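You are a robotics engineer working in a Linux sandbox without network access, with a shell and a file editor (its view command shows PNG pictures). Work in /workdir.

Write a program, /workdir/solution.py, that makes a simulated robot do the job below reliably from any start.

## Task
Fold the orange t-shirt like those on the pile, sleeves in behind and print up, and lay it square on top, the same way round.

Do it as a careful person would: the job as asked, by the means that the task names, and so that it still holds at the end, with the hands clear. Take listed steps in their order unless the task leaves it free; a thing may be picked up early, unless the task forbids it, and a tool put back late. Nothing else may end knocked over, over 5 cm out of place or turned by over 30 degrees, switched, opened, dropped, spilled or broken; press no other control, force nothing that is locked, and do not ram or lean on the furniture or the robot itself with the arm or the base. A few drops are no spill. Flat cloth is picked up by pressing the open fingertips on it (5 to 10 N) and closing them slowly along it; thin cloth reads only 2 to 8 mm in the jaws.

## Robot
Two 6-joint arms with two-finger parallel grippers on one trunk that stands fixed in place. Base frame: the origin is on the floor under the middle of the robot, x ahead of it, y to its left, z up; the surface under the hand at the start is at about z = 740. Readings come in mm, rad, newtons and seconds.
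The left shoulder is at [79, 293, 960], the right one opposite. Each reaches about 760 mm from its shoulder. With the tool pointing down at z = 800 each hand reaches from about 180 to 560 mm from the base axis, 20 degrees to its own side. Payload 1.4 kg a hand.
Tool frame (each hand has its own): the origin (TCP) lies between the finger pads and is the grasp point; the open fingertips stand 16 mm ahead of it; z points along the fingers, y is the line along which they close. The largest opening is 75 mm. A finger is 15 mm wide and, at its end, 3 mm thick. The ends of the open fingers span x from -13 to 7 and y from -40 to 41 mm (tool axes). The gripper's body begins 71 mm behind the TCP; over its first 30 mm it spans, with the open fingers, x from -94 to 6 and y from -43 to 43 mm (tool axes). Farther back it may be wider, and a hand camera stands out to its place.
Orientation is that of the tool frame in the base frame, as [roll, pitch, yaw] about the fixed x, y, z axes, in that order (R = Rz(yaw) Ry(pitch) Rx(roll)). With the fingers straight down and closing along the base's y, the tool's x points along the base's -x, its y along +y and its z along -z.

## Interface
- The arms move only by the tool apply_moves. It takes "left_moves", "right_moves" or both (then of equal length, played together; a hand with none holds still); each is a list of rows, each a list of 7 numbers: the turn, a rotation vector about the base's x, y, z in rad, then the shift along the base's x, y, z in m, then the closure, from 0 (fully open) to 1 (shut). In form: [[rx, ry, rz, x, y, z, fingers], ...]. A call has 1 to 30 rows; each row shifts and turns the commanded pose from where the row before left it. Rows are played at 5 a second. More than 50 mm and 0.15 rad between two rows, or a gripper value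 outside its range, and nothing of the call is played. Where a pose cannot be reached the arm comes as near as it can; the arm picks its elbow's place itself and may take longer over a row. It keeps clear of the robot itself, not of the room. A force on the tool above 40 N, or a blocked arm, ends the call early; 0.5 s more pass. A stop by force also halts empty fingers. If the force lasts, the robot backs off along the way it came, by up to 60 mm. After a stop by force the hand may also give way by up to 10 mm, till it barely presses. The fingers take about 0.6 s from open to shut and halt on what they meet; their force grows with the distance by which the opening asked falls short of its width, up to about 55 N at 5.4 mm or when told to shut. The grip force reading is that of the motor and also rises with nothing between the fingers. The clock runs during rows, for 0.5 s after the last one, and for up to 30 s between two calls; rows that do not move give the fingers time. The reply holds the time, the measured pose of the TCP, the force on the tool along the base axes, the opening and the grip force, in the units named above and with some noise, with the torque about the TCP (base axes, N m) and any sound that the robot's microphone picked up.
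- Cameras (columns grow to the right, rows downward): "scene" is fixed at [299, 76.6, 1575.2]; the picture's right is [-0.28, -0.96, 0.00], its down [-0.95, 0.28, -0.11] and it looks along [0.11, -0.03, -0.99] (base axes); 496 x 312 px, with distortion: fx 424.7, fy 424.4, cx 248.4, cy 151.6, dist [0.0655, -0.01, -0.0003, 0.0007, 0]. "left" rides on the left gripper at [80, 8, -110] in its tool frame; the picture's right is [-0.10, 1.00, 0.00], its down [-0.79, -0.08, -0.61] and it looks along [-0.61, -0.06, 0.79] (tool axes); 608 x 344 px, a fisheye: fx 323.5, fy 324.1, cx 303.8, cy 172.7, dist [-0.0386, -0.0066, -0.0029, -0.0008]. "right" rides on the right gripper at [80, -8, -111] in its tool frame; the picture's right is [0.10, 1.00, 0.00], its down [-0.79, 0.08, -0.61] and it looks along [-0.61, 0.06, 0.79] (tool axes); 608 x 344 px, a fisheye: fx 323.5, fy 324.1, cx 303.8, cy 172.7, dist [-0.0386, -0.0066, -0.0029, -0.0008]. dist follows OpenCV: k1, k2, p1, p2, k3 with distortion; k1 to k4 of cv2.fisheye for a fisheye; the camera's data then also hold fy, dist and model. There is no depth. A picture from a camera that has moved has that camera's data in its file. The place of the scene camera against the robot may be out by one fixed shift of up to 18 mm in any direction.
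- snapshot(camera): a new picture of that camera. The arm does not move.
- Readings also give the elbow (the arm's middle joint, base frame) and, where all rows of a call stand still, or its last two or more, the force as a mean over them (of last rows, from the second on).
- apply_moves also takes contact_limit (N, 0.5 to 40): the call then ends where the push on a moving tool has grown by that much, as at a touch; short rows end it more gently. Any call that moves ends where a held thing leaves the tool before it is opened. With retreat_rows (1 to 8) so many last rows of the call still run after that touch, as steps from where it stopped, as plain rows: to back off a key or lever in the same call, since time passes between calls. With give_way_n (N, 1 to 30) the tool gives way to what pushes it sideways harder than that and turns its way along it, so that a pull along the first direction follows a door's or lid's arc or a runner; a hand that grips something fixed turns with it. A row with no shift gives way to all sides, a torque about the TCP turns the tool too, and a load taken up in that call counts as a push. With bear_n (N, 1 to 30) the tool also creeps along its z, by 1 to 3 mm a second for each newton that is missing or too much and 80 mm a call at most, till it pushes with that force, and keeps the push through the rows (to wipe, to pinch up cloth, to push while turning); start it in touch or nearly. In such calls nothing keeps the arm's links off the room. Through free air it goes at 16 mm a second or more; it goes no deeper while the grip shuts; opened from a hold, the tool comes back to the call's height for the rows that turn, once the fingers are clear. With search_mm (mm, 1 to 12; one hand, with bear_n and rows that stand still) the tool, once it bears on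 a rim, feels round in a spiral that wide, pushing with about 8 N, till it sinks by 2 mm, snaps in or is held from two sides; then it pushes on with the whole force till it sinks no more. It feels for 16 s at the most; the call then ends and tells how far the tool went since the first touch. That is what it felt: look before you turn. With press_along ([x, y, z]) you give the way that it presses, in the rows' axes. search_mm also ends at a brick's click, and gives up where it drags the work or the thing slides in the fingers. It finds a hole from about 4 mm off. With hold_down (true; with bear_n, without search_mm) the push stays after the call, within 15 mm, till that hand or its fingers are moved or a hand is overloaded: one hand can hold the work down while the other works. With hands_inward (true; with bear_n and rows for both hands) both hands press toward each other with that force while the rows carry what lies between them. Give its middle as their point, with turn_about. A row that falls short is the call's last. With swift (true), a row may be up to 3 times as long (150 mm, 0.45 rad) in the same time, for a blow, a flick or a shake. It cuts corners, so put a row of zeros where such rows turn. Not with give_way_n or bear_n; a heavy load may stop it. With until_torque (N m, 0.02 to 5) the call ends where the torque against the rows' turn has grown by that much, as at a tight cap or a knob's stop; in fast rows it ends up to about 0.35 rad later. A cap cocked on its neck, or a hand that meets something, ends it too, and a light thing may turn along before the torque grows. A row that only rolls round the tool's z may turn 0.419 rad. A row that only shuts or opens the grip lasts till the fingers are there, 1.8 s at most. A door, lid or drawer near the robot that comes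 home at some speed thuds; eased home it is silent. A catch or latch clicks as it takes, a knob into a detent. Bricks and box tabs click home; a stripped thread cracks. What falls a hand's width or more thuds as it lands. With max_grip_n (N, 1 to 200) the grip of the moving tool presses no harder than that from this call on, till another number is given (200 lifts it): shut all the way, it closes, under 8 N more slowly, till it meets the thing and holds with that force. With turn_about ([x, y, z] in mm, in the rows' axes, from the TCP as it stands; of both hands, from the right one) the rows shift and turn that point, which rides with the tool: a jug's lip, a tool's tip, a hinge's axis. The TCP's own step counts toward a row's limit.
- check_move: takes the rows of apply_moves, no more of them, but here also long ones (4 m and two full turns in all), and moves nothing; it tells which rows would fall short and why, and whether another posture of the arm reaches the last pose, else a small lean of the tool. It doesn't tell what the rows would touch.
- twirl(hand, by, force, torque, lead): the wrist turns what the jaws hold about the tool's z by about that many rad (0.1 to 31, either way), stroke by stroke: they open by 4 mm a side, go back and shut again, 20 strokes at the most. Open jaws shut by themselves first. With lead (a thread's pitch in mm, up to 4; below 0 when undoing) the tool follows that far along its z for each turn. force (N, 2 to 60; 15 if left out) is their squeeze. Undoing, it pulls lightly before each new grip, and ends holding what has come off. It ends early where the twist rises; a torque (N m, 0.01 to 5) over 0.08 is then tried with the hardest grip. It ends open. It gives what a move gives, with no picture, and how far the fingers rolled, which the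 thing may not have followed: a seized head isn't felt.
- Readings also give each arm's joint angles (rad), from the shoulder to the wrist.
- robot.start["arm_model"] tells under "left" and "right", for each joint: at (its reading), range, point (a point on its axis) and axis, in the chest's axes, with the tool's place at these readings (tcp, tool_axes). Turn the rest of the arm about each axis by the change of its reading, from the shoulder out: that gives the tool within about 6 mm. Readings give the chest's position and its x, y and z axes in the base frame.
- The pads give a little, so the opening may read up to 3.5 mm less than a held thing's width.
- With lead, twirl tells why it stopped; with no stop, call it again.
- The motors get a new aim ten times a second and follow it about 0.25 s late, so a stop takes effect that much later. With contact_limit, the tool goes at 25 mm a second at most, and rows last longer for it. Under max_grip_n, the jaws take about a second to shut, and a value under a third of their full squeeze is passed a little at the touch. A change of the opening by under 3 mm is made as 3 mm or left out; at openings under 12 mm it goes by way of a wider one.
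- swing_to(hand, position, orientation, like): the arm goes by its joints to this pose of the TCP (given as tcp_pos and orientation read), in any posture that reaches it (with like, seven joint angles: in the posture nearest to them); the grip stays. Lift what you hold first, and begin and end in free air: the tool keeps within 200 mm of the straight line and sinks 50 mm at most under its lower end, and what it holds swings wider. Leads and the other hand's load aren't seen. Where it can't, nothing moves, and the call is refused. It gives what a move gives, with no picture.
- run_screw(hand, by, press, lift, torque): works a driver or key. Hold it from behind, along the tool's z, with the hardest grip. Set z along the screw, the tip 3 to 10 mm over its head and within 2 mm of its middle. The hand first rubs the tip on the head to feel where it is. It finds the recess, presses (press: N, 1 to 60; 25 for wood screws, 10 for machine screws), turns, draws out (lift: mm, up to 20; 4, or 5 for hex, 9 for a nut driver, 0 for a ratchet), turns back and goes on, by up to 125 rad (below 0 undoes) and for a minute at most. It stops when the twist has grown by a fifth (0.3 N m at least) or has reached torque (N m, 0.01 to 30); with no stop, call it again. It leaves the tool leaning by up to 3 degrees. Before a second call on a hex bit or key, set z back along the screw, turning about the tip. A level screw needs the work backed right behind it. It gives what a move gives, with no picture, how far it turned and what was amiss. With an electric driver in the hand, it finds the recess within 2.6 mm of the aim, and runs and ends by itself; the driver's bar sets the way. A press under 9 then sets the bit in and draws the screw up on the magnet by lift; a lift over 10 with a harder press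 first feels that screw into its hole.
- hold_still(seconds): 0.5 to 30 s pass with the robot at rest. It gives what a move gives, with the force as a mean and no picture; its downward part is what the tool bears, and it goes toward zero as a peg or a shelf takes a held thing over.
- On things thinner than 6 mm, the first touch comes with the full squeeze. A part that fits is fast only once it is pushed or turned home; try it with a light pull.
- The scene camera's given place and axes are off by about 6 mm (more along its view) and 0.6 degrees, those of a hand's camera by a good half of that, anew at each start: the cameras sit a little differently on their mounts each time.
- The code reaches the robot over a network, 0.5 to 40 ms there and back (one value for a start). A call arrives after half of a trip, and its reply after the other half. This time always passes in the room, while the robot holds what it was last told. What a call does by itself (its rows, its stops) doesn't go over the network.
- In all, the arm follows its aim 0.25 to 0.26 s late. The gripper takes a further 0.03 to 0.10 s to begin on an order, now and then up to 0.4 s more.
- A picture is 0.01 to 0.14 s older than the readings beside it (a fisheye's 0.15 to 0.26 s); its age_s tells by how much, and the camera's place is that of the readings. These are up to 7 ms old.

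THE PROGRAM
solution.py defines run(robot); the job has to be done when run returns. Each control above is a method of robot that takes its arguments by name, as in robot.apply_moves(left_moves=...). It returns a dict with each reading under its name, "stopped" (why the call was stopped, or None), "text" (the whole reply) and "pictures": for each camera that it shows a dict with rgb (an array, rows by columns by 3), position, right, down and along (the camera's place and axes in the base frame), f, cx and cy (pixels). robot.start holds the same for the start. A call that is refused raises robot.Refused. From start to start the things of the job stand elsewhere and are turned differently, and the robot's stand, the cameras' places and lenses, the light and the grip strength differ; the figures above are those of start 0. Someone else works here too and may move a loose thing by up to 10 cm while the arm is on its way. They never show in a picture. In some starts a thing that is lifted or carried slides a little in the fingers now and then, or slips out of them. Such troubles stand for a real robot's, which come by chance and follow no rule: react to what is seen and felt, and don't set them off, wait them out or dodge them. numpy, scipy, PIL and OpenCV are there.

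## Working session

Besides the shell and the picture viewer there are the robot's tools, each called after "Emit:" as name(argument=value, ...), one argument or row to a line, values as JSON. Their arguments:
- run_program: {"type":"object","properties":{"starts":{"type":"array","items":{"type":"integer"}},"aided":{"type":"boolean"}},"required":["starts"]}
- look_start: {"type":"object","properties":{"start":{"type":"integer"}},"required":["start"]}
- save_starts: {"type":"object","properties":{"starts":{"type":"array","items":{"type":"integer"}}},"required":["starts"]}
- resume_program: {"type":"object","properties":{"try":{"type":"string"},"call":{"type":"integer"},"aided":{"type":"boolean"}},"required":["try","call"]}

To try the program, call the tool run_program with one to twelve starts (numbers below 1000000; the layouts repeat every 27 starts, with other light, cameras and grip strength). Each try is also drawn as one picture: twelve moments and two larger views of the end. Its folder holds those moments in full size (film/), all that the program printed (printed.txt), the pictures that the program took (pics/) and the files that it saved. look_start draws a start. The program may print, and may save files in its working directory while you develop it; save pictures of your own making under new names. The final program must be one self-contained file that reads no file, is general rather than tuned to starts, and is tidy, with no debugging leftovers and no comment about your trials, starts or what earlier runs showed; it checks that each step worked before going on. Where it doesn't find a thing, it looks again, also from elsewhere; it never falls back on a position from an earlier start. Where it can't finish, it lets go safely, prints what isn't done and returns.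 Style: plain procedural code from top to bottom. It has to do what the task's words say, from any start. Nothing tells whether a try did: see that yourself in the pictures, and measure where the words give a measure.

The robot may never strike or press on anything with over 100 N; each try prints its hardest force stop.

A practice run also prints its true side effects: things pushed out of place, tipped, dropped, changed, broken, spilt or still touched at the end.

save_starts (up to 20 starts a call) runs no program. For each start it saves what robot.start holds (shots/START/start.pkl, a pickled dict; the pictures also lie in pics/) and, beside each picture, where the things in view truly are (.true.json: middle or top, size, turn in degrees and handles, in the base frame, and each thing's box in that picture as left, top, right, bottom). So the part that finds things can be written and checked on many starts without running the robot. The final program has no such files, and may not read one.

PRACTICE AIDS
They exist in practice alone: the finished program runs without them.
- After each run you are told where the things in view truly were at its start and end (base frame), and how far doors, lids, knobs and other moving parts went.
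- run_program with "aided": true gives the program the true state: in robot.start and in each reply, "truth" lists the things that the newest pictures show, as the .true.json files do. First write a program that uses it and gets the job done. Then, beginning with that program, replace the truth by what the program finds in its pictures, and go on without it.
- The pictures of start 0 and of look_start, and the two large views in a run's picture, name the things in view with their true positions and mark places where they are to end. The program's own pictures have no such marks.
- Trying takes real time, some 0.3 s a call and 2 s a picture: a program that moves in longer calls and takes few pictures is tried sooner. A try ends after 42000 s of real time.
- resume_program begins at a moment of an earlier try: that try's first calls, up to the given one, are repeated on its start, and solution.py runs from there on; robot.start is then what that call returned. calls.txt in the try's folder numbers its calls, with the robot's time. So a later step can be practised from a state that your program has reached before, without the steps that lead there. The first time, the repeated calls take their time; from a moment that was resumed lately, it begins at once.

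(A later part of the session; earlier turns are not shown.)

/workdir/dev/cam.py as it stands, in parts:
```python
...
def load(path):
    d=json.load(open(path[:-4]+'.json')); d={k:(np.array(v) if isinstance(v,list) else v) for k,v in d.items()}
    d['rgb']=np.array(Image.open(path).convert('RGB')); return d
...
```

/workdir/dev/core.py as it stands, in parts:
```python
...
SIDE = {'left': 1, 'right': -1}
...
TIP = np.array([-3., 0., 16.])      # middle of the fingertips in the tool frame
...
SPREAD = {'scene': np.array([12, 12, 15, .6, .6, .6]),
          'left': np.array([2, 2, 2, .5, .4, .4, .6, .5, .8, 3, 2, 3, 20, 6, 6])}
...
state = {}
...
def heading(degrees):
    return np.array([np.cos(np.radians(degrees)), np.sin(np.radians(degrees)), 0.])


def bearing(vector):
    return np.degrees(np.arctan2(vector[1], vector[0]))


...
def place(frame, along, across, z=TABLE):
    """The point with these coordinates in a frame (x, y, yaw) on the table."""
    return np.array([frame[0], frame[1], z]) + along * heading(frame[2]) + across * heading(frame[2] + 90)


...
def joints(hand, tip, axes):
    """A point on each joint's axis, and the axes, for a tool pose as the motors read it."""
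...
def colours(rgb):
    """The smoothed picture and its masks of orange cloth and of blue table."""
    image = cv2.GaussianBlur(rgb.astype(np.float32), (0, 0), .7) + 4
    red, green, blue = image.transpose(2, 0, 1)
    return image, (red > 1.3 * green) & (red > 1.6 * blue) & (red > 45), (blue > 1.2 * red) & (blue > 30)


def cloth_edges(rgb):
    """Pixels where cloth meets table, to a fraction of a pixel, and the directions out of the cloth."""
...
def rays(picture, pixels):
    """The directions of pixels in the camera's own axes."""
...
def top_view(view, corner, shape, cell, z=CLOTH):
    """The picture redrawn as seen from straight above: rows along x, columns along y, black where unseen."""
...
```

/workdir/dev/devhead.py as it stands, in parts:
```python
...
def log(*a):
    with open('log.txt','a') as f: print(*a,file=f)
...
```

```bash
cd /workdir/dev; cat sheet.py zoom.py; for s in 1 6 8 12; do grep -h -A0 "RESULT\|MEASURE" ../runs/010_start$s/log.txt; tail -2 ../runs/010_start$s/log.txt | head -1 | cut -c1-700; done; python sheet.py 010 330 'packet;final' 1 6 8 9 13
```

```text
import sys,glob,os
from PIL import Image, ImageDraw
# sheet.py run height 'name[:x0,y0,x1,y1];...' starts...
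run=sys.argv[1]; H=int(sys.argv[2]); specs=sys.argv[3].split(';'); tiles=[]
for st in sys.argv[4:]:
    D=glob.glob(f'/workdir/runs/{run}_start{st}')+glob.glob(f'/workdir/runs/{run}_start{st}_*'); row=[]
    for sp in specs:
        nm,*b=sp.split(':'); f=f'{D[0]}/{nm}.png'
        if not os.path.exists(f): continue
        i=Image.open(f).convert('RGB')
        if b: i=i.crop([int(x) for x in b[0].split(',')])
        i=i.resize((int(i.width*H/i.height),H),Image.LANCZOS); ImageDraw.Draw(i).text((3,3),f'{st} {nm}',fill=(255,255,0)); row.append(i)
    if row: tiles.append(row)
w=max(sum(i.width for i in r) for r in tiles); per=min(len(tiles),max(1,1800//w)); W=Image.new('RGB',(w*per,H*((len(tiles)+per-1)//per)))
for k,r in enumerate(tiles):
    x=w*(k%per)
    for i in r: W.paste(i,(x,H*(k//per))); x+=i.width
W.save('/workdir/tmp/m.png')
import sys,glob
from PIL import Image, ImageDraw
# zoom.py cols scale run:start:call[@x0,y0,x1,y1][r] ...
cols=int(sys.argv[1]); sc=float(sys.argv[2]); ims=[]
for a in sys.argv[3:]:
    run,st,ns=a.split(':'); rot=ns.endswith('r'); ns=ns.rstrip('r'); ns,*b=ns.split('@')
    D=(glob.glob(f'/workdir/runs/{run}_start{st}')+glob.glob(f'/workdir/runs/{run}_start{st}_*'))[0]
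    calls=[int(l.split()[0]) for l in open(D+'/calls.txt') if 'snapshot' in l]; pics=[p for p in sorted(glob.glob(D+'/pics/*.png')) if '/000_' not in p]
    calls=calls[len(calls)-len(pics):]
    for n in ns.split(','):
        if int(n) not in calls: print('missing',a,n); continue
        i=Image.open(pics[calls.index(int(n))]).convert('RGB')
        if b: i=i.crop([int(x) for x in b[0].split(',')])
        if rot: i=i.rotate(180)
        ims.append((f'{st}:c{n}',i.resize((int(i.width*sc),int(i.height*sc)),Image.LANCZOS)))
w=max(i.width for _,i in ims); h=max(i.height for _,i in ims); W=Image.new('RGB',(w*cols,h*((len(ims)+cols-1)//cols))); d=ImageDraw.Draw(W)
for k,(n,i) in enumerate(ims): W.paste(i,(w*(k%cols),h*(k//cols))); d.text((w*(k%cols)+3,h*(k//cols)+3),n,fill=(255,255,0))
W.save('/workdir/tmp/m.png')
MEASURE [570.  -23.5   0.8] 222 216 0.96
--
RESULT corners [[3.0, 77.0], [-18.0, -103.0], [186.0, -119.0], [198.0, 55.0]] neck [180. -27.] top 828.0
{'name': 'orange t-shirt', 'centre': [414.0, -413.0, 794.0], 'corners': [[332.0, -325.0, 802.0], [333.0, -506.0, 810.0], [537.0, -497.0, 771.0], [528.0, -323.0, 784.0]], 'top_z': 828.0, 'own_corners': [[529.0, -346.0, 796.0], [534.0, -480.0, 775.0], [420.0, -361.0, 801.0], [431.0, -431.0, 791.0]], 'lies_open': 0.26, 'neck': [520.0, -407.0, 791.0]}
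MEASURE [571.3  43.4   8.3] 218 195 0.73
--
RESULT corners [[13.0, 86.0], [8.0, -77.0], [216.0, -61.0], [181.0, 94.0]] neck [196.  -4.] top 830.0
{'name': 'orange t-shirt', 'centre': [374.0, -471.0, 796.0], 'corners': [[264.0, -443.0, 811.0], [346.0, -584.0, 820.0], [514.0, -460.0, 788.0], [402.0, -347.0, 796.0]], 'top_z': 830.0, 'own_corners': [[430.0, -372.0, 789.0], [488.0, -443.0, 788.0], [355.0, -424.0, 799.0], [393.0, -453.0, 795.0]], 'lies_open': 0.25, 'neck': [466.0, -422.0, 797.0]}
MEASURE [570.3  47.4  -4.6] 216 201 0.74
--
RESULT corners [[24.0, 74.0], [-10.0, -102.0], [188.0, -116.0], [217.0, 74.0]] neck [190. -70.] top 827.0
{'name': 'orange t-shirt', 'centre': [341.0, -475.0, 791.0], 'corners': [[243.0, -400.0, 800.0], [274.0, -577.0, 805.0], [464.0, -519.0, 757.0], [423.0, -331.0, 793.0]], 'top_z': 827.0, 'own_corners': [[430.0, -348.0, 797.0], [456.0, -510.0, 756.0], [339.0, -419.0, 797.0], [358.0, -506.0, 795.0]], 'lies_open': 0.28, 'neck': [449.0, -475.0, 789.0]}
MEASURE [568.4  55.5  -4. ] 221 190 0.82
--
MEASURE [ 506.7 -136.5   13. ] 220 193 0.71
--
RESULT corners [[-85.0, -100.0], [112.0, -73.0], [102.0, 94.0], [-31.0, 98.0]] neck [62. 41.] top 820.0
{'name': 'orange t-shirt', 'centre': [377.0, -366.0, 774.0], 'corners': [[292.0, -454.0, 772.0], [491.0, -447.0, 787.0], [498.0, -280.0, 787.0], [367.0, -262.0, 763.0]], 'top_z': 820.0, 'own_corners': [[493.0, -297.0, 786.0], [478.0, -388.0, 799.0], [385.0, -322.0, 781.0], [383.0, -370.0, 790.0]], 'lies_open': 0.25, 'neck': [453.0, -329.0, 795.0]}
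```

View /workdir/tmp/m.png

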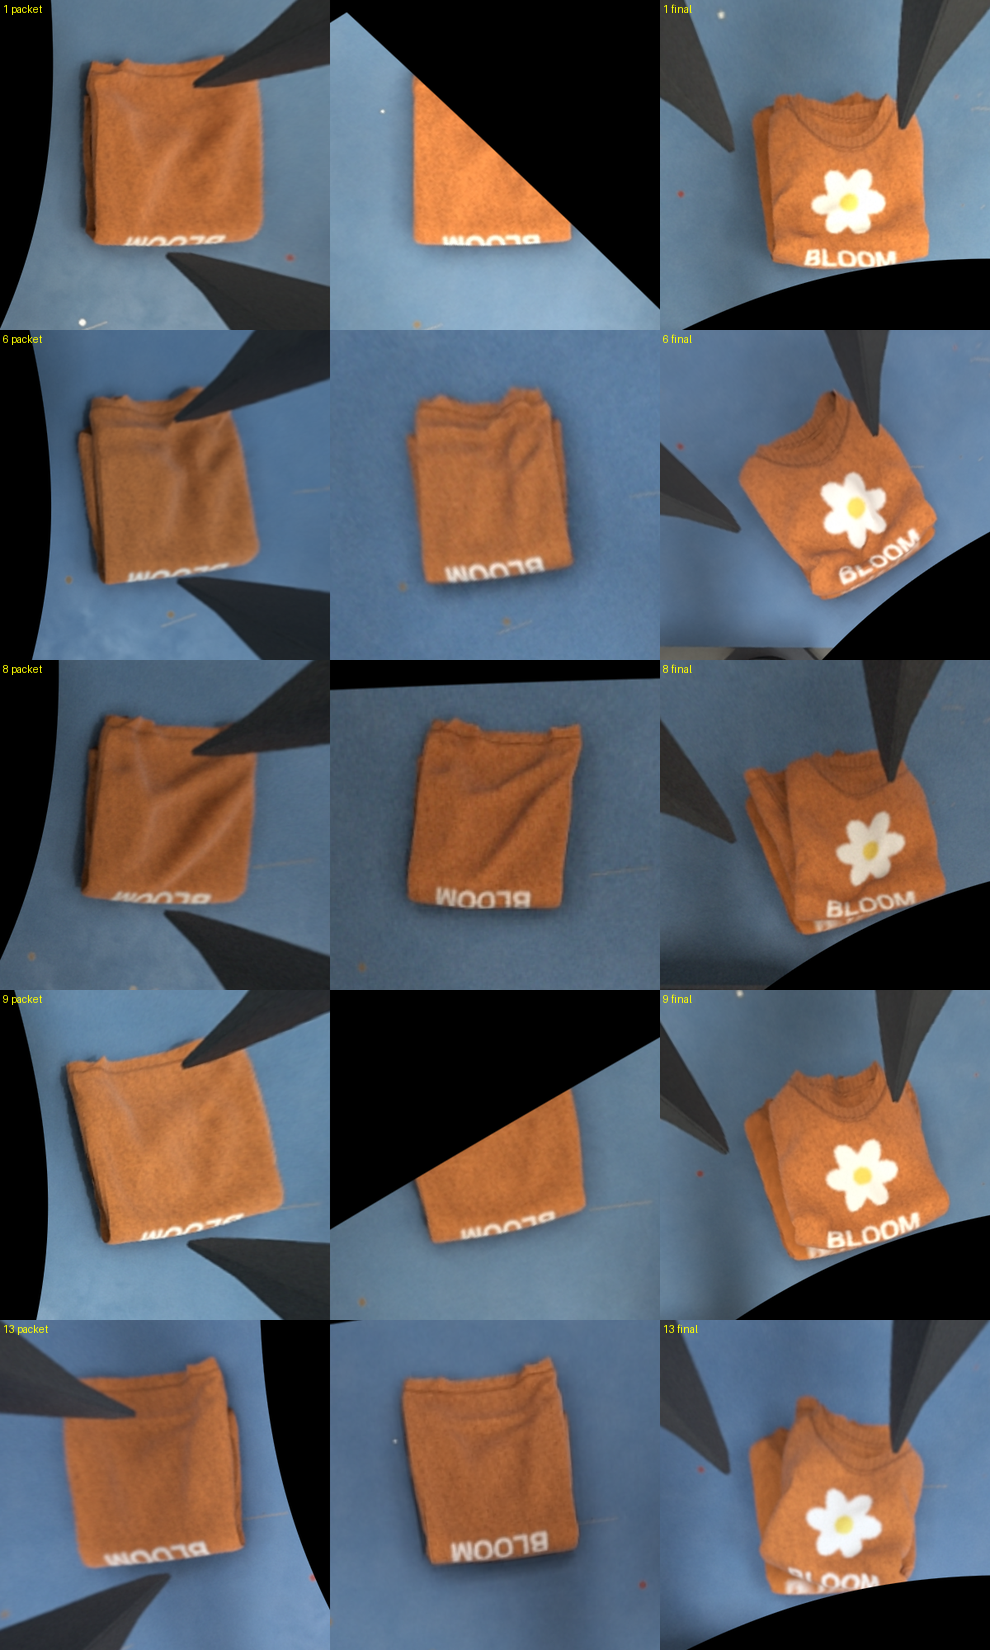

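```bash
cd /workdir/dev; for s in 0 1 3 4 6 7 8 9 10 11 12 13; do echo -n "$s: "; grep -o "'top_z': [0-9]*" ../runs/010_start$s/log.txt | cut -d' ' -f2 | tr '\n' ' '; echo; done; cat fake.py dry8.py mk.sh; sed -n '/FOLD right/,/refit/p' ../runs/010_start8/log.txt | cut -c1-170; python sheet.py 010 300 'step1;step2' 8 3 12 13 9 6
```

```text
0: 764 766 775 783 825 
1: 766 766 772 828 
3: 767 766 775 782 815 
4: 767 767 776 779 822 
6: 763 768 774 830 
7: 762 768 774 776 829 
8: 767 769 775 827 
9: 764 764 778 827 
10: 772 768 774 782 822 
11: 768 769 778 778 817 
12: 766 768 776 774 820 
13: 768 771 776 830 
# dry run with a kinematic stand-in robot: catches code errors, prints poses
import sys,pickle,importlib.util,os,numpy as np
os.makedirs('/workdir/tmp/dry',exist_ok=True); os.chdir('/workdir/tmp/dry')
sp=importlib.util.spec_from_file_location('S','/workdir/solution.py'); S=importlib.util.module_from_spec(sp); sp.loader.exec_module(S)
from scipy.spatial.transform import Rotation as Rot
class Fake:
    def __init__(s,st):
        s.start=pickle.load(open(f'/workdir/shots/{st}/start.pkl','rb')); s.r={k:v for k,v in s.start.items() if k!='pictures'}; s.r['text']=''; s.r['stopped']=None; s.rows=0
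    def apply_moves(s,**kw):
        for h in ('left','right'):
            for row in kw.get(h+'_moves',[]):
                assert np.linalg.norm(row[:3])<=.15 and np.linalg.norm(row[3:6])<=.05,row
                s.r[h+'_tcp_pos']=np.array(s.r[h+'_tcp_pos'])+1000*np.array(row[3:6])
                s.r[h+'_orientation']=(Rot.from_rotvec(row[:3])*Rot.from_euler('xyz',s.r[h+'_orientation'])).as_euler('xyz')
                s.r[h+'_opening']=max(3,round(75*(1-row[6])))
                tip,ax=S.read_pose(h) if S.state['reading'] is s.r else (None,None)
                if tip is not None:
                    P,A=S.joints(h,tip,ax); q6=np.degrees(np.arccos(-ax[:,0]@A[4])); span=np.linalg.norm(P[3]-P[1])
                    if q6>116 or span>503 or tip[0]<200: S.log('   ?? limit',h,tip.round(),'q6',round(q6),'span',round(span))
            if 'bear_n' in kw and h+'_moves' in kw: s.r[h+'_tcp_pos'][2]+=745-S.read_pose(h)[0][2]
        s.r['clock']+=.2*max(len(v) for k,v in kw.items() if k.endswith('moves'))+.5
        return s.r
    def hold_still(s,**kw): return s.r
    def snapshot(s,camera):
        p=dict(s.start['pictures'][camera]); p['rgb']=np.zeros_like(p['rgb']); return {'pictures':{camera:p}}
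from fake import *
for st in map(int,sys.argv[1:]):
    R=Fake(st); S.begin(R); d=pickle.load(open(f'/workdir/runs/009_start{st}/survey.pkl','rb')); frame,pile=d['frame'],d['pile']; S.log('=====',st)
    S.park(); S.fold_sleeve(frame,-1); S.fold_sleeve(frame,1); views=S.both_views(frame,220)
    o=S.side_at; S.side_at=lambda v,f,u,s:s*92.
    S.log('FOLD half'); f=S.fold_half(frame,views); S.side_at=o
    f,l,w=S.packet_views(f,'p'); goal=np.r_[S.place(pile,114,95+30+w/2)[:2],pile[2]]
    S.log('FOLD stage'); S.stage(f,l,w,goal); S.log('FOLD flip'); S.flip(goal,l,w,pile); S.park(); S.log('FOLD round'); S.roll_round(f,l,w,pile); S.final(pile)
cd /workdir/dev; cat devhead.py "$@" > ../solution.py; python3 -m py_compile ../solution.py
FOLD right
 c26 scoop t=29/70 |r [ 494 -216  828] e=[ 0 -5  3] re=1 tilt=5 op=44.9
 c27 scoop t=30/72 |r [ 495 -213  792] e=[ 1 -1  2] re=0 tilt=5 op=44.9
 c28 scoop t=30/74 |r [ 496 -212  776] e=[2 0 2] re=0 tilt=5 op=44.9
   offset right 2.6549288580592014
 c30 scoop t=31/76 |r [ 493 -213  751] e=[ 0  2 -1] re=0 tilt=5 op=44.9
 c31 scoop t=33/93 |r [ 493 -213  742] e=[ 0  0 -9] re=0 tilt=5 op=45.2
 c33 scoop t=34/137 |r [ 495 -195  742] e=[-1 -4  0] re=1 tilt=5 op=2.0
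   held right 19 2.0
 c35 fold_sleeve t=35/163 |r [ 489 -194  746] e=[ -6   1 -22] re=2 tilt=5 op=2.0
 c36 fold_sleeve t=38/228 |r [539  55 790] e=[ 4  4 14] re=1 tilt=37 op=2.0
 c37 fold_sleeve t=39/253 |r [542  76 758] e=[ 3 -1  4] re=1 tilt=40 op=2.0
 c38 fold_sleeve t=40/288 |r [551 124 761] e=[ 4 -2  8] re=1 tilt=49 op=29.6
 c39 fold_sleeve t=42/320 |r [534 126 786] e=[-13   0 -37] re=3 tilt=39 op=29.6
 c40 park t=46/328 |r [ 286 -435  946] e=[ 6  5 16] re=2 tilt=2 op=74.9
{'name': 'orange t-shirt', 'centre': [465.0, 92.0, 745.0], 'corners': [[245.0, 239.0, 742.0], [231.0, -14.0, 754.0], [651.0, -27.0, 743.0], [599.0, 289.0, 742.0]], 'top_z
refit [213.   84.2  -9. ] [223.2  75.9  -5. ] 0.7948717948717948
```

View /workdir/tmp/m.png

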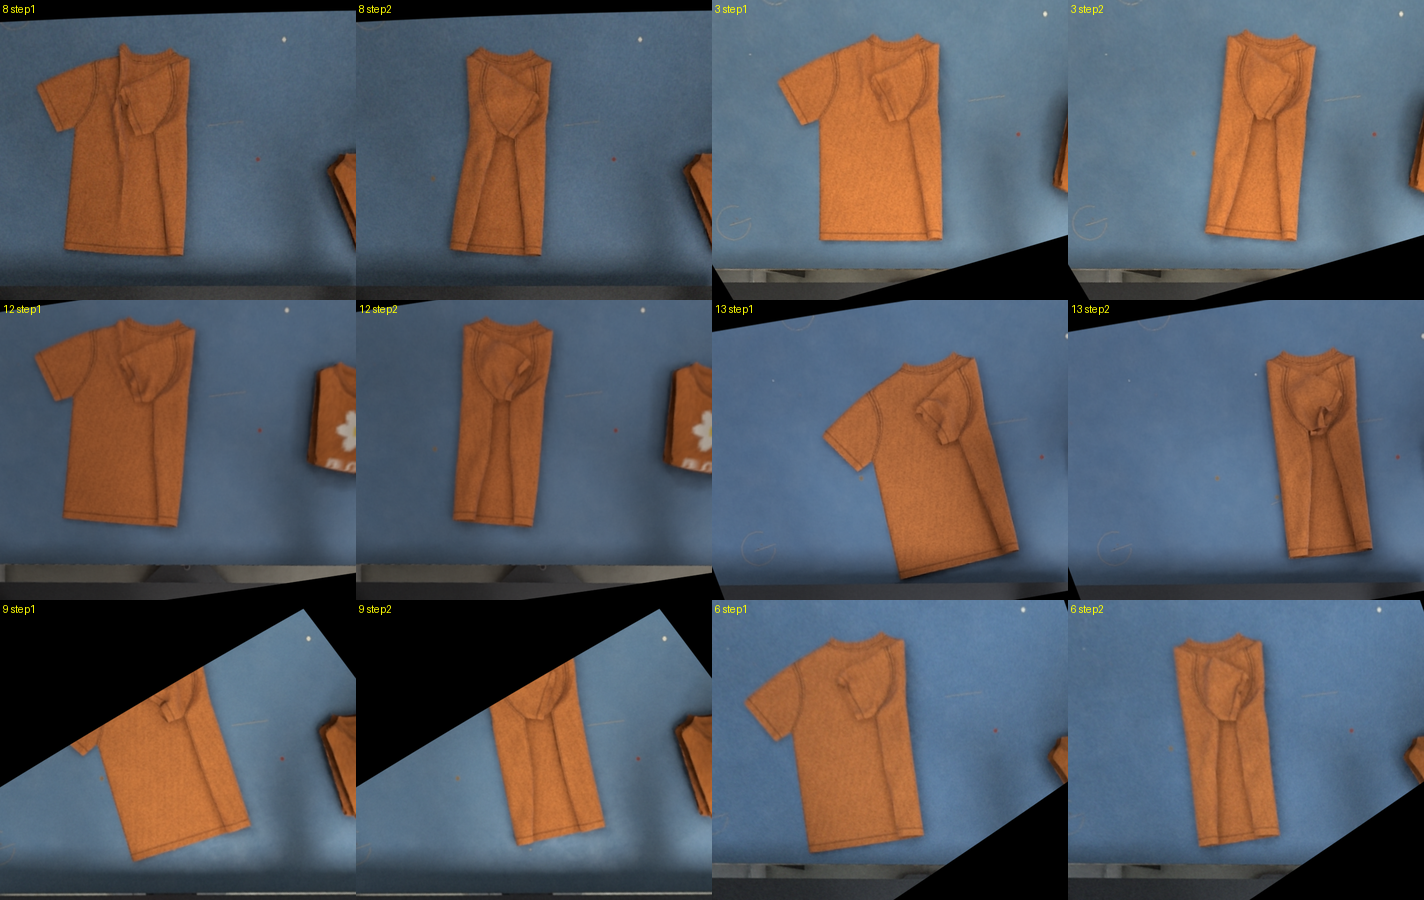

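```bash
cd /workdir/dev; sed -n '/FOLD round/,$p' ../runs/010_start1/log.txt | cut -c1-420 | grep -v "^{"; grep snapshot ../runs/010_start1/calls.txt | tail -18 | cut -c1-60 | tr '\n' ';'
```

```text
FOLD round {'H': 110, 'lift': 40}
 c88 scoop t=105/989 |r [465 -28 840] e=[-4 -3  6] re=1 tilt=11 op=51.8
 c89 scoop t=106/990 |r [468 -25 800] e=[-1  0  1] re=1 tilt=10 op=51.8
 c90 scoop t=107/992 |r [473 -21 787] e=[4 4 4] re=1 tilt=12 op=51.8
   offset right 4.588996655908747
 c92 scoop t=108/999 |r [467 -25 751] e=[ 2  0 -1] re=0 tilt=11 op=51.8
 c93 scoop t=109/1031 |r [467 -25 748] e=[ 0  0 -3] re=0 tilt=11 op=51.8
 c95 scoop t=111/1096 |r [491 -20 748] e=[-1  5  0] re=1 tilt=12 op=6.1
   held right 37 6.1
 c97 roll_round t=112/1145 |r [489 -22 752] e=[ -3  -2 -22] re=1 tilt=12 op=4.8
 c98 roll_round t=115/1239 |r [268 114 760] e=[ 3 -6  0] re=1 tilt=1 op=4.8
 c101 watch t=119/1341 |l [396 382 901] e=[-4  2  1] re=2 tilt=41 op=74.9
 c102 roll_round t=121/1402 |r [417  47 839] e=[-11   1 -13] re=2 tilt=11 op=4.8
 c104 roll_round t=123/1458 |r [581 -23 859] e=[-2  2 12] re=2 tilt=30 op=4.5
 c106 roll_round t=125/1518 |r [669 -58 791] e=[4 4 6] re=1 tilt=41 op=4.5
round -24.494098240063142 predicted 13.31527316059936 7.0 [[665.0, -63.0, 773.0], [665.0, -88.0, 773.0], [665.0, -114.0, 773.0], [664.0, -140.0, 773.0], [665.0, -167.0, 780.0], [665.0, -194.0, 789.0], [666.0, -223.0, 797.0], [668.0, -252.0, 802.0], [670.0, -283.0, 803.0], [672.0, -314.0, 804.0], [673.0, -344.0, 806.0], [671.0, -373.0, 808.0], [665.0, -398.0, 813.0], [653.0, -418.0, 821.0], [634.0, -432.0, 822.0], [60
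 c109 roll_round t=128/1606 |r [ 671 -285  784] e=[  1  -2 -19] re=2 tilt=31 op=4.2
 c112 roll_round t=130/1676 |r [ 637 -430  823] e=[3 2 1] re=0 tilt=28 op=4.2
 c115 roll_round t=132/1767 |r [ 495 -440  823] e=[ 5 -3  7] re=2 tilt=2 op=4.2
 c118 roll_round t=134/1831 |r [ 361 -403  806] e=[ 1 -4  4] re=1 tilt=0 op=3.8
 c121 roll_round t=136/1853 |r [ 334 -398  869] e=[-7  4 -3] re=2 tilt=1 op=30.1
 c123 look_at t=138/1861 |r [ 355 -400 1003] e=[ 1 -4  5] re=1 tilt=3 op=74.9
RESULT corners [[3.0, 77.0], [-18.0, -103.0], [186.0, -119.0], [198.0, 55.0]] neck [180. -27.] top 828.0
94 109.1 s snapshot;96 111.1 s snapshot;99 115.3 s snapshot;100 115.3 s snapshot;103 121.2 s snapshot;105 123.3 s snapshot;107 125.0 s snapshot;108 125.1 s snapshot;110 127.8 s snapshot;111 127.8 s snapshot;113 129.9 s snapshot;114 129.9 s snapshot;116 132.4 s snapshot;117 132.4 s snapshot;119 134.2 s snapshot;120 134.2 s snapshot;122 135.6 s snapshot;125 139.5 s snapshot;
```

```bash
cd /workdir/dev; python zoom.py 3 1 010:1:94,96,99,111,114,117,120,125 010:1:107,110,113,116,119,122@150,60,460,260
```

```text
(no output)
```

View /workdir/tmp/m.png

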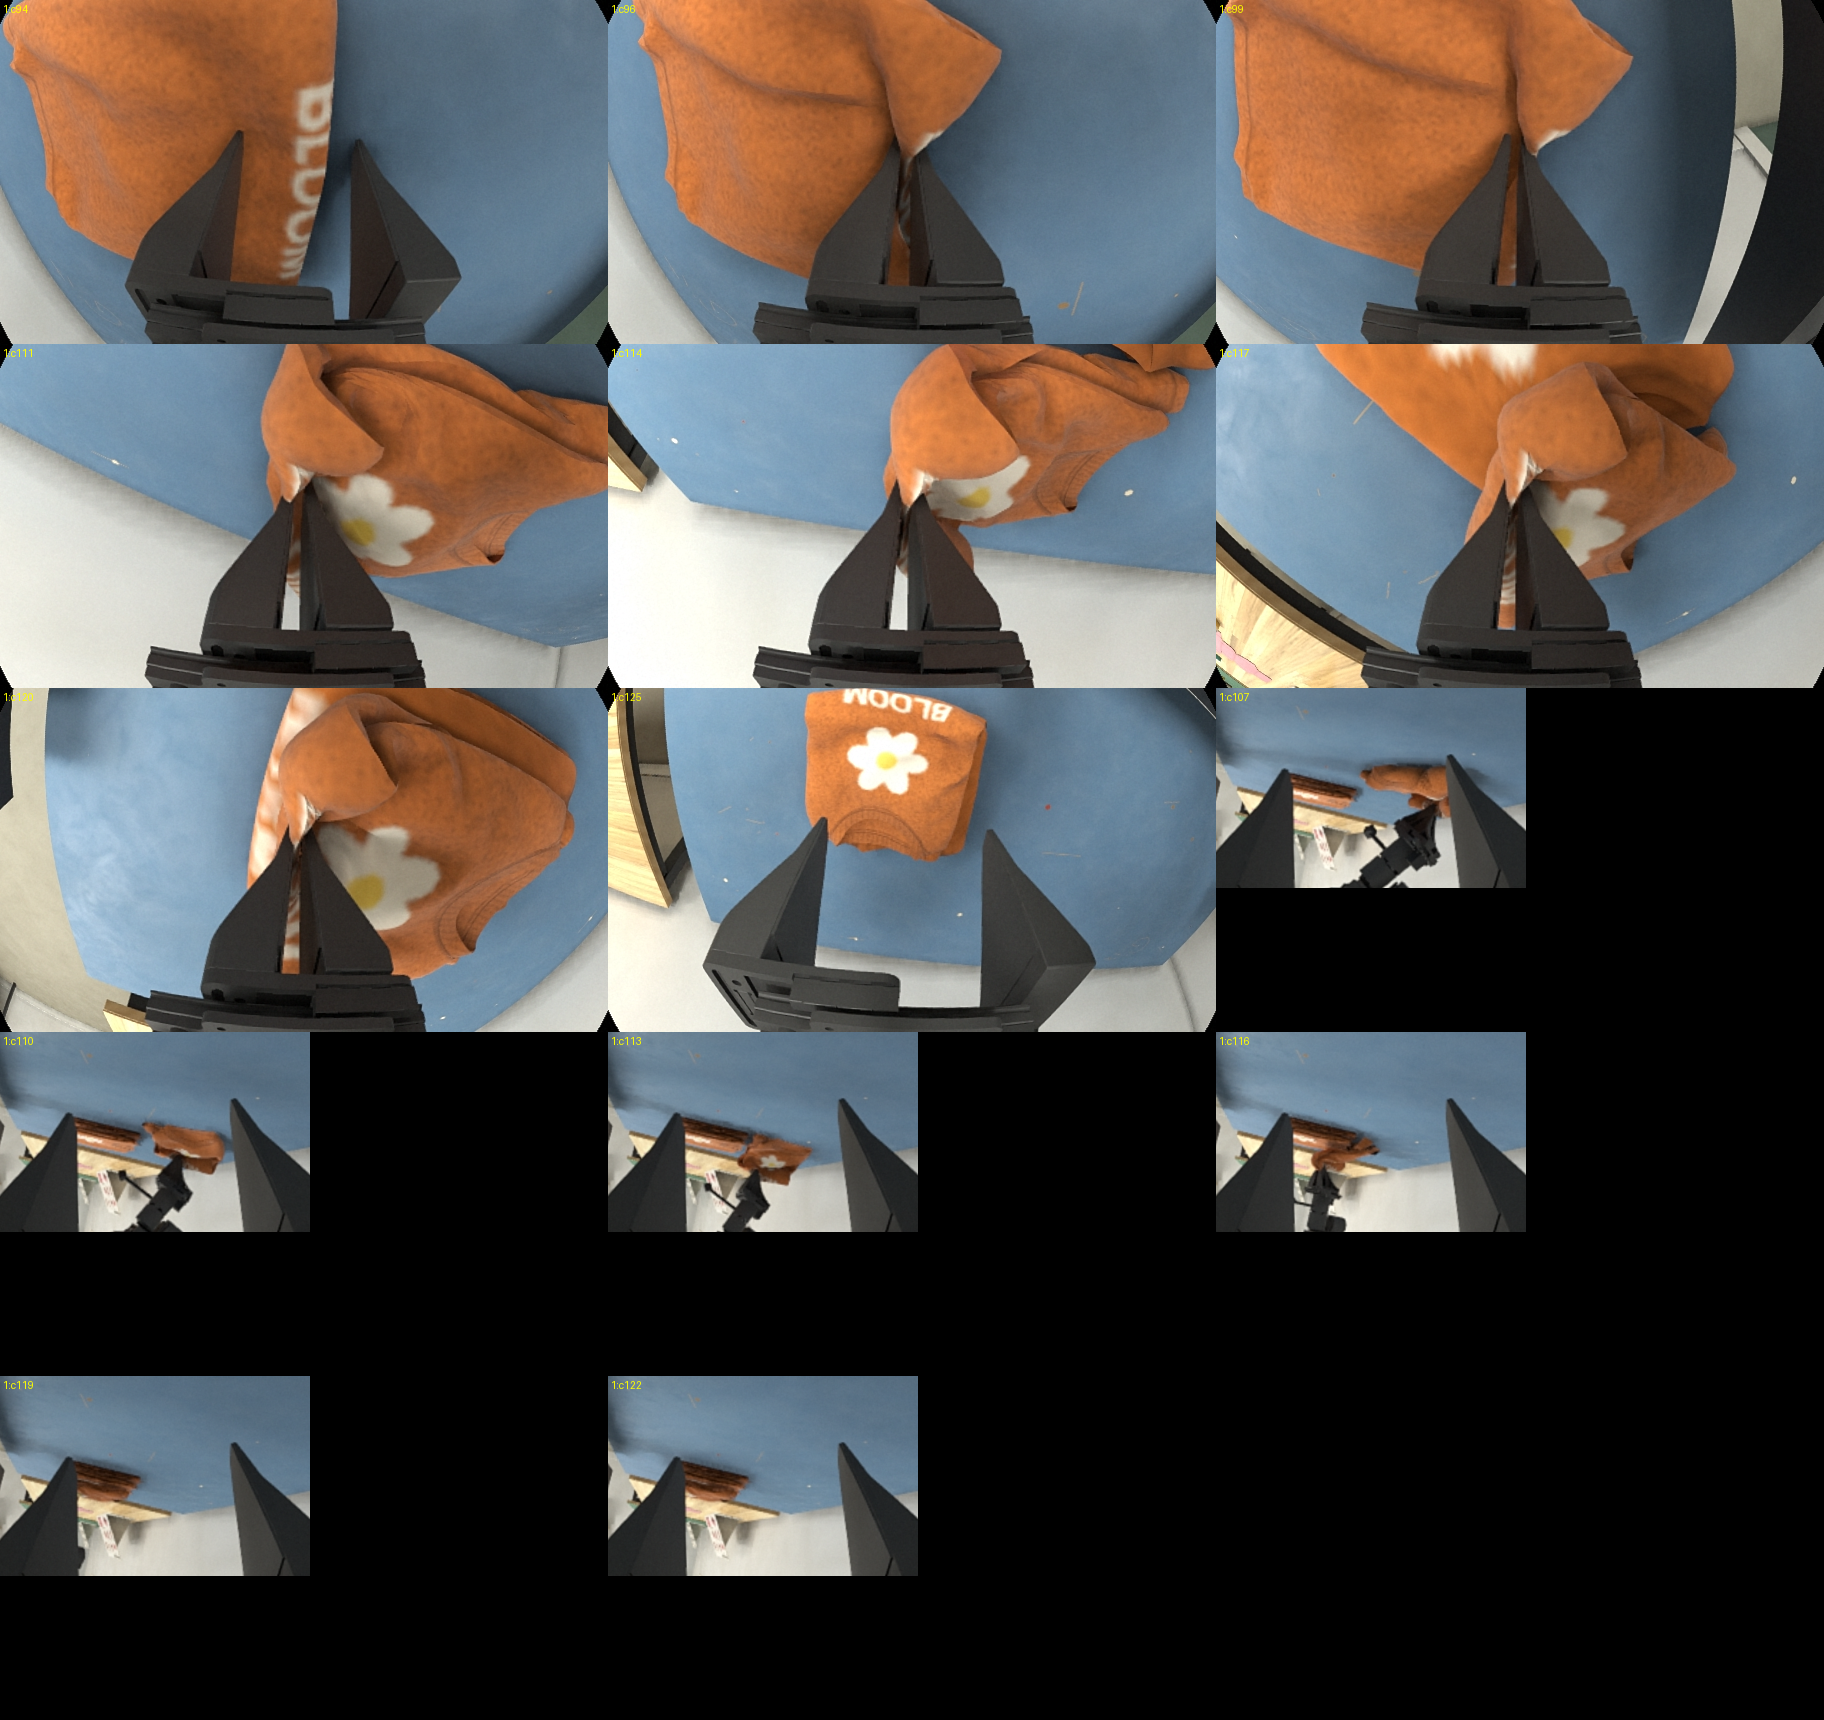

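```bash
cd /workdir/dev; cat > tedge.py <<'E'
import glob,json,numpy as np,cv2,sys
exec(open('devhead.py').read()); exec(open('core.py').read())
state['error']={k:np.zeros(len(v)) for k,v in SPREAD.items()}
for st in (0,1,3,4,6,7,8,9,10,11,12,13):
    votes=np.zeros((300,400))
    for f in sorted(glob.glob(f'/workdir/runs/010_start{st}/pics/*right.png'))[::2]:
        v=json.load(open(f[:-4]+'.json')); v['rgb']=cv2.imread(f)[...,::-1].copy(); v['camera']='scene'; v['axes']=np.array([v['right'],v['down'],v['along']]).T; v['position']=np.array(v['position'])
        t=top_view(v,(0,-1000),(300,400),5,740); im,c,b=colours(t); votes+=b.astype(float)-((t.min(2)>110)&~b&~c)
    m=votes>0
    print(st,'far x at y=-500,-300,0:',[5*(np.where(m[:230,(y+1000)//5-3:(y+1000)//5+3].mean(1)>.5)[0].max()) for y in (-500,-300,0)],'near',[5*(np.where(m[:,(y+1000)//5-3:(y+1000)//5+3].mean(1)>.5)[0].min()) for y in (-300,0)],'right y',5*np.where(m[100:130].mean(0)>.5)[0].min()-1000)
E
python tedge.py
```

```text
0 far x at y=-500,-300,0: [np.int64(900), np.int64(920), np.int64(895)] near [np.int64(205), np.int64(195)] right y -765
1 far x at y=-500,-300,0: [np.int64(845), np.int64(840), np.int64(830)] near [np.int64(155), np.int64(140)] right y -765
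3 far x at y=-500,-300,0: [np.int64(860), np.int64(905), np.int64(920)] near [np.int64(205), np.int64(195)] right y -855
4 far x at y=-500,-300,0: [np.int64(1045), np.int64(1075), np.int64(1145)] near [np.int64(185), np.int64(150)] right y -745
6 far x at y=-500,-300,0: [np.int64(835), np.int64(845), np.int64(835)] near [np.int64(200), np.int64(195)] right y -800
7 far x at y=-500,-300,0: [np.int64(905), np.int64(910), np.int64(910)] near [np.int64(210), np.int64(205)] right y -810
8 far x at y=-500,-300,0: [np.int64(890), np.int64(825), np.int64(825)] near [np.int64(145), np.int64(115)] right y -765
9 far x at y=-500,-300,0: [np.int64(970), np.int64(960), np.int64(1010)] near [np.int64(155), np.int64(180)] right y -905
10 far x at y=-500,-300,0: [np.int64(1145), np.int64(1145), np.int64(1010)] near [np.int64(95), np.int64(205)] right y -900
11 far x at y=-500,-300,0: [np.int64(865), np.int64(815), np.int64(995)] near [np.int64(145), np.int64(145)] right y -760
12 far x at y=-500,-300,0: [np.int64(900), np.int64(900), np.int64(895)] near [np.int64(210), np.int64(185)] right y -740
13 far x at y=-500,-300,0: [np.int64(915), np.int64(885), np.int64(910)] near [np.int64(40), np.int64(35)] right y -980
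```

```bash
cd /workdir/dev; cat > fitL.py <<'E'
import numpy as np,re,ast,pickle
exec(open('core.py').read())
def trail(path,pivot,yaw):
    L=np.linalg.norm((path[0]-pivot)[:2]); d=bearing(path[0]-pivot)
    for a,b in zip(path,path[1:]):
        for k in np.arange(1,9)/8:
            p=a+k*(b-a); n=bearing(p-pivot); yaw+=(n-d+180)%360-180; d=n; pivot=p-L*heading(d)
    return yaw
for st in (1,6,8,9,13):
    T=open(f'/workdir/runs/010_start{st}/log.txt').read(); l=[x for x in T.split('\n') if x.startswith('round')][0].split(' ',5); th=float(l[1]); path=np.array(ast.literal_eval(l[5])); path[:,2]=0
    print(st,[x for x in T.split('\n') if x.startswith('RESULT')][0],[round(trail(path,path[0]-L*heading(th),th)+180-float(l[4]),1) for L in (80,100,120,140,170)])
E
python fitL.py
```

```text
1 RESULT corners [[3.0, 77.0], [-18.0, -103.0], [186.0, -119.0], [198.0, 55.0]] neck [180. -27.] top 828.0 [np.float64(-18.8), np.float64(-14.3), np.float64(-9.0), np.float64(-3.2), np.float64(6.0)]
6 RESULT corners [[13.0, 86.0], [8.0, -77.0], [216.0, -61.0], [181.0, 94.0]] neck [196.  -4.] top 830.0 [np.float64(-18.8), np.float64(-14.8), np.float64(-10.4), np.float64(-6.0), np.float64(0.6)]
8 RESULT corners [[24.0, 74.0], [-10.0, -102.0], [188.0, -116.0], [217.0, 74.0]] neck [190. -70.] top 827.0 [np.float64(-18.8), np.float64(-14.7), np.float64(-10.2), np.float64(-5.5), np.float64(1.5)]
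9 RESULT corners [[22.0, 65.0], [6.0, -118.0], [205.0, -138.0], [216.0, 31.0]] neck [202. -39.] top 827.0 [np.float64(-18.8), np.float64(-14.5), np.float64(-9.6), np.float64(-4.3), np.float64(3.9)]
13 RESULT corners [[-23.0, -67.0], [169.0, -122.0], [225.0, 21.0], [37.0, 90.0]] neck [176. -56.] top 830.0 [np.float64(-18.7), np.float64(-14.4), np.float64(-9.4), np.float64(-4.1), np.float64(4.4)]
```

```bash
cd /workdir/dev; grep -B3 "FOLD right" ../runs/010_start1/log.txt | cut -c1-150; python zoom.py 3 1 010:1:23,24 010:6:23,24 010:4:23,24 010:12:23,24 010:13:23,24 010:11:23,24; python - <<'E'
import json,glob
for f in sorted(glob.glob('/workdir/shots/1/pics/*true.json')):
    for t in json.load(open(f)):
        if 'fold' in str(t): print(f[-20:],t)
E
```

```text
 c21 park t=23/61 |l [281 437 930] e=[ 1 -3  0] re=1 tilt=1 op=74.9 |r [ 277 -435  933] e=[-3  5  3] re=0 tilt=0 op=74.9
 c22 look_at t=24/63 |r [ 331 -430  987] e=[-1 -4  0] re=1 tilt=3 op=74.9
 c25 park t=27/70 |r [ 283 -438  930] e=[3 2 0] re=2 tilt=1 op=74.9
FOLD right
missing 010:1:23,24 23
missing 010:6:23,24 23
missing 010:4:23,24 23
missing 010:12:23,24 23
missing 010:13:23,24 23
missing 010:11:23,24 23
```

View /workdir/tmp/m.png

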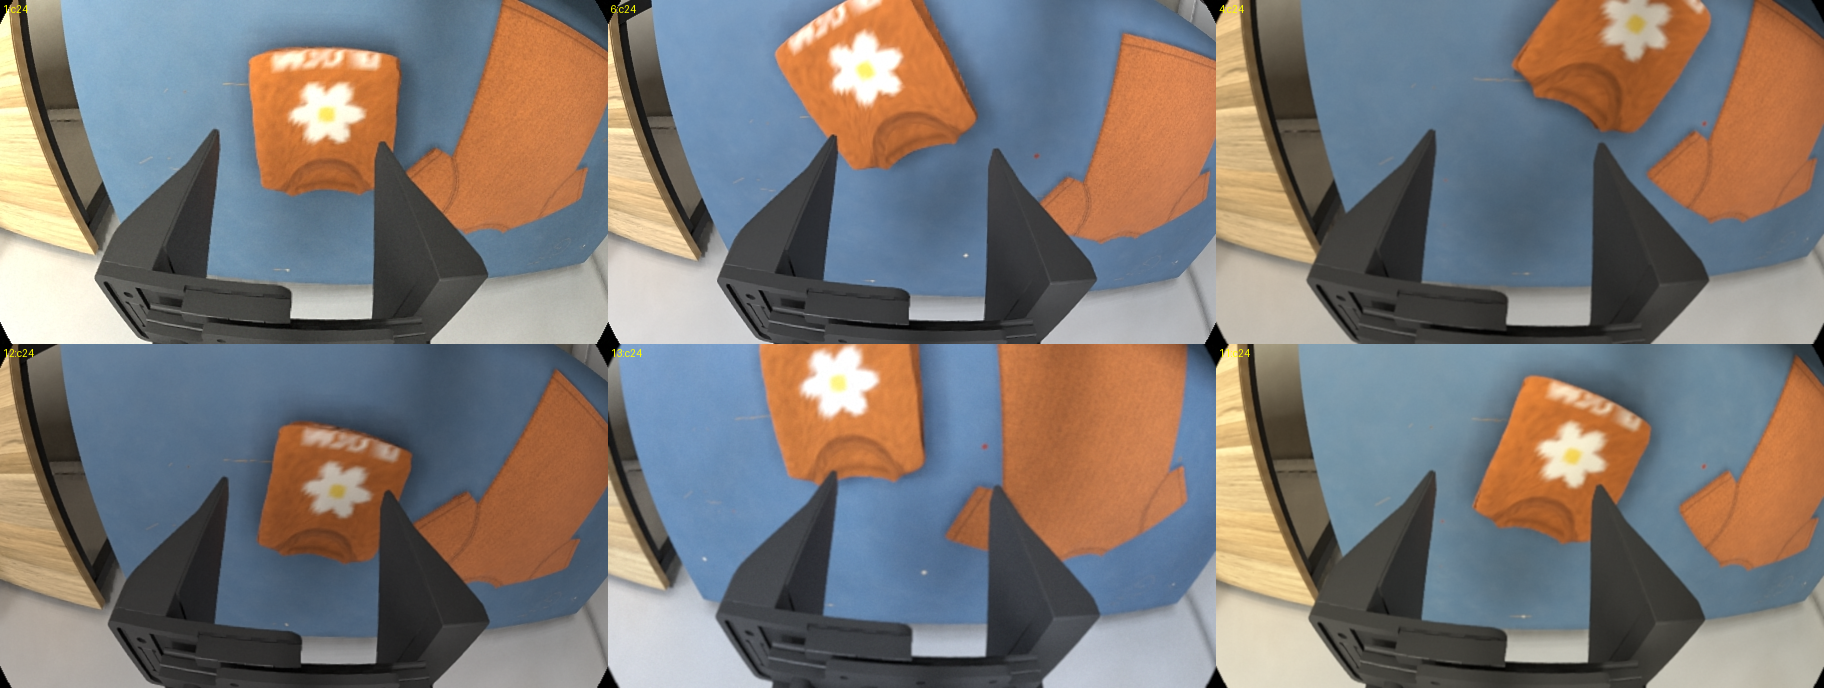

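```bash
cd /workdir/dev; cat > offl.py <<'E'
import glob,json,numpy as np,cv2,sys,pickle
for f in ('devhead.py','core.py','grasp.py'): exec(open('/workdir/dev/'+f).read())
def log(*a): print(*a)
def load(run,st,call):
    D=(glob.glob(f'/workdir/runs/{run}_start{st}')+glob.glob(f'/workdir/runs/{run}_start{st}_*'))[0]
    calls=[int(l.split()[0]) for l in open(D+'/calls.txt') if 'snapshot' in l]; pics=[p for p in sorted(glob.glob(D+'/pics/*.png')) if '/000_' not in p]
    calls=calls[len(calls)-len(pics):]; f=pics[calls.index(call) if call>0 else call]
    v=json.load(open(f[:-4]+'.json')); v['rgb']=cv2.imread(f)[...,::-1].copy(); v['camera']=cam=f[:-4].split('_')[-1]; v['axes']=np.array([v['right'],v['down'],v['along']]).T; v['position']=np.array(v['position'])
    px,o=cloth_edges(v['rgb']); v['edge'],v['next']=rays(v,px),rays(v,px+o[:,::-1]*[-1,1])
    if cam in SIDE:
        s=SIDE[cam]; M=np.array([[-.1*s,1,0],[-.79,-.08*s,-.61],[-.61,-.06*s,.79]]).T; U,_,V=np.linalg.svd(v['axes']@M.T); R=U@V
        v['posture']=joints(cam,v['position']-R@[80,8*s,-110]+R@TIP,R)
    return v
def kept(run,st,name='half'):
    D=(glob.glob(f'/workdir/runs/{run}_start{st}')+glob.glob(f'/workdir/runs/{run}_start{st}_*'))[0]
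    d=pickle.load(open(f'{D}/{name}.pkl','rb')); state['error']=d['error']; return d
E
cat > t_pile.py <<'E'
exec(open('offl.py').read())
ims=[]
for st in (0,1,3,6,7,9,10,11,12,13):
    d=kept('010',st); v=load('010',st,24); p=d['pile']; c=place(p,115,0)[:2]
    t=top_view(v,c-200,(400,400),1,780); M=cv2.getRotationMatrix2D((200,200),-p[2],1); t=cv2.warpAffine(t,M,(400,400))
    cv2.rectangle(t,(200-95,200-115),(200+94,200+114),(0,255,0),1); cv2.drawMarker(t,(200,200),(0,0,0)); ims.append(t[40:360,50:350][::-1,::-1])
cv2.imwrite('/workdir/tmp/m.png',np.vstack([np.hstack(ims[:5]),np.hstack(ims[5:])])[...,::-1])
E
python t_pile.py
```

```text
(no output)
```

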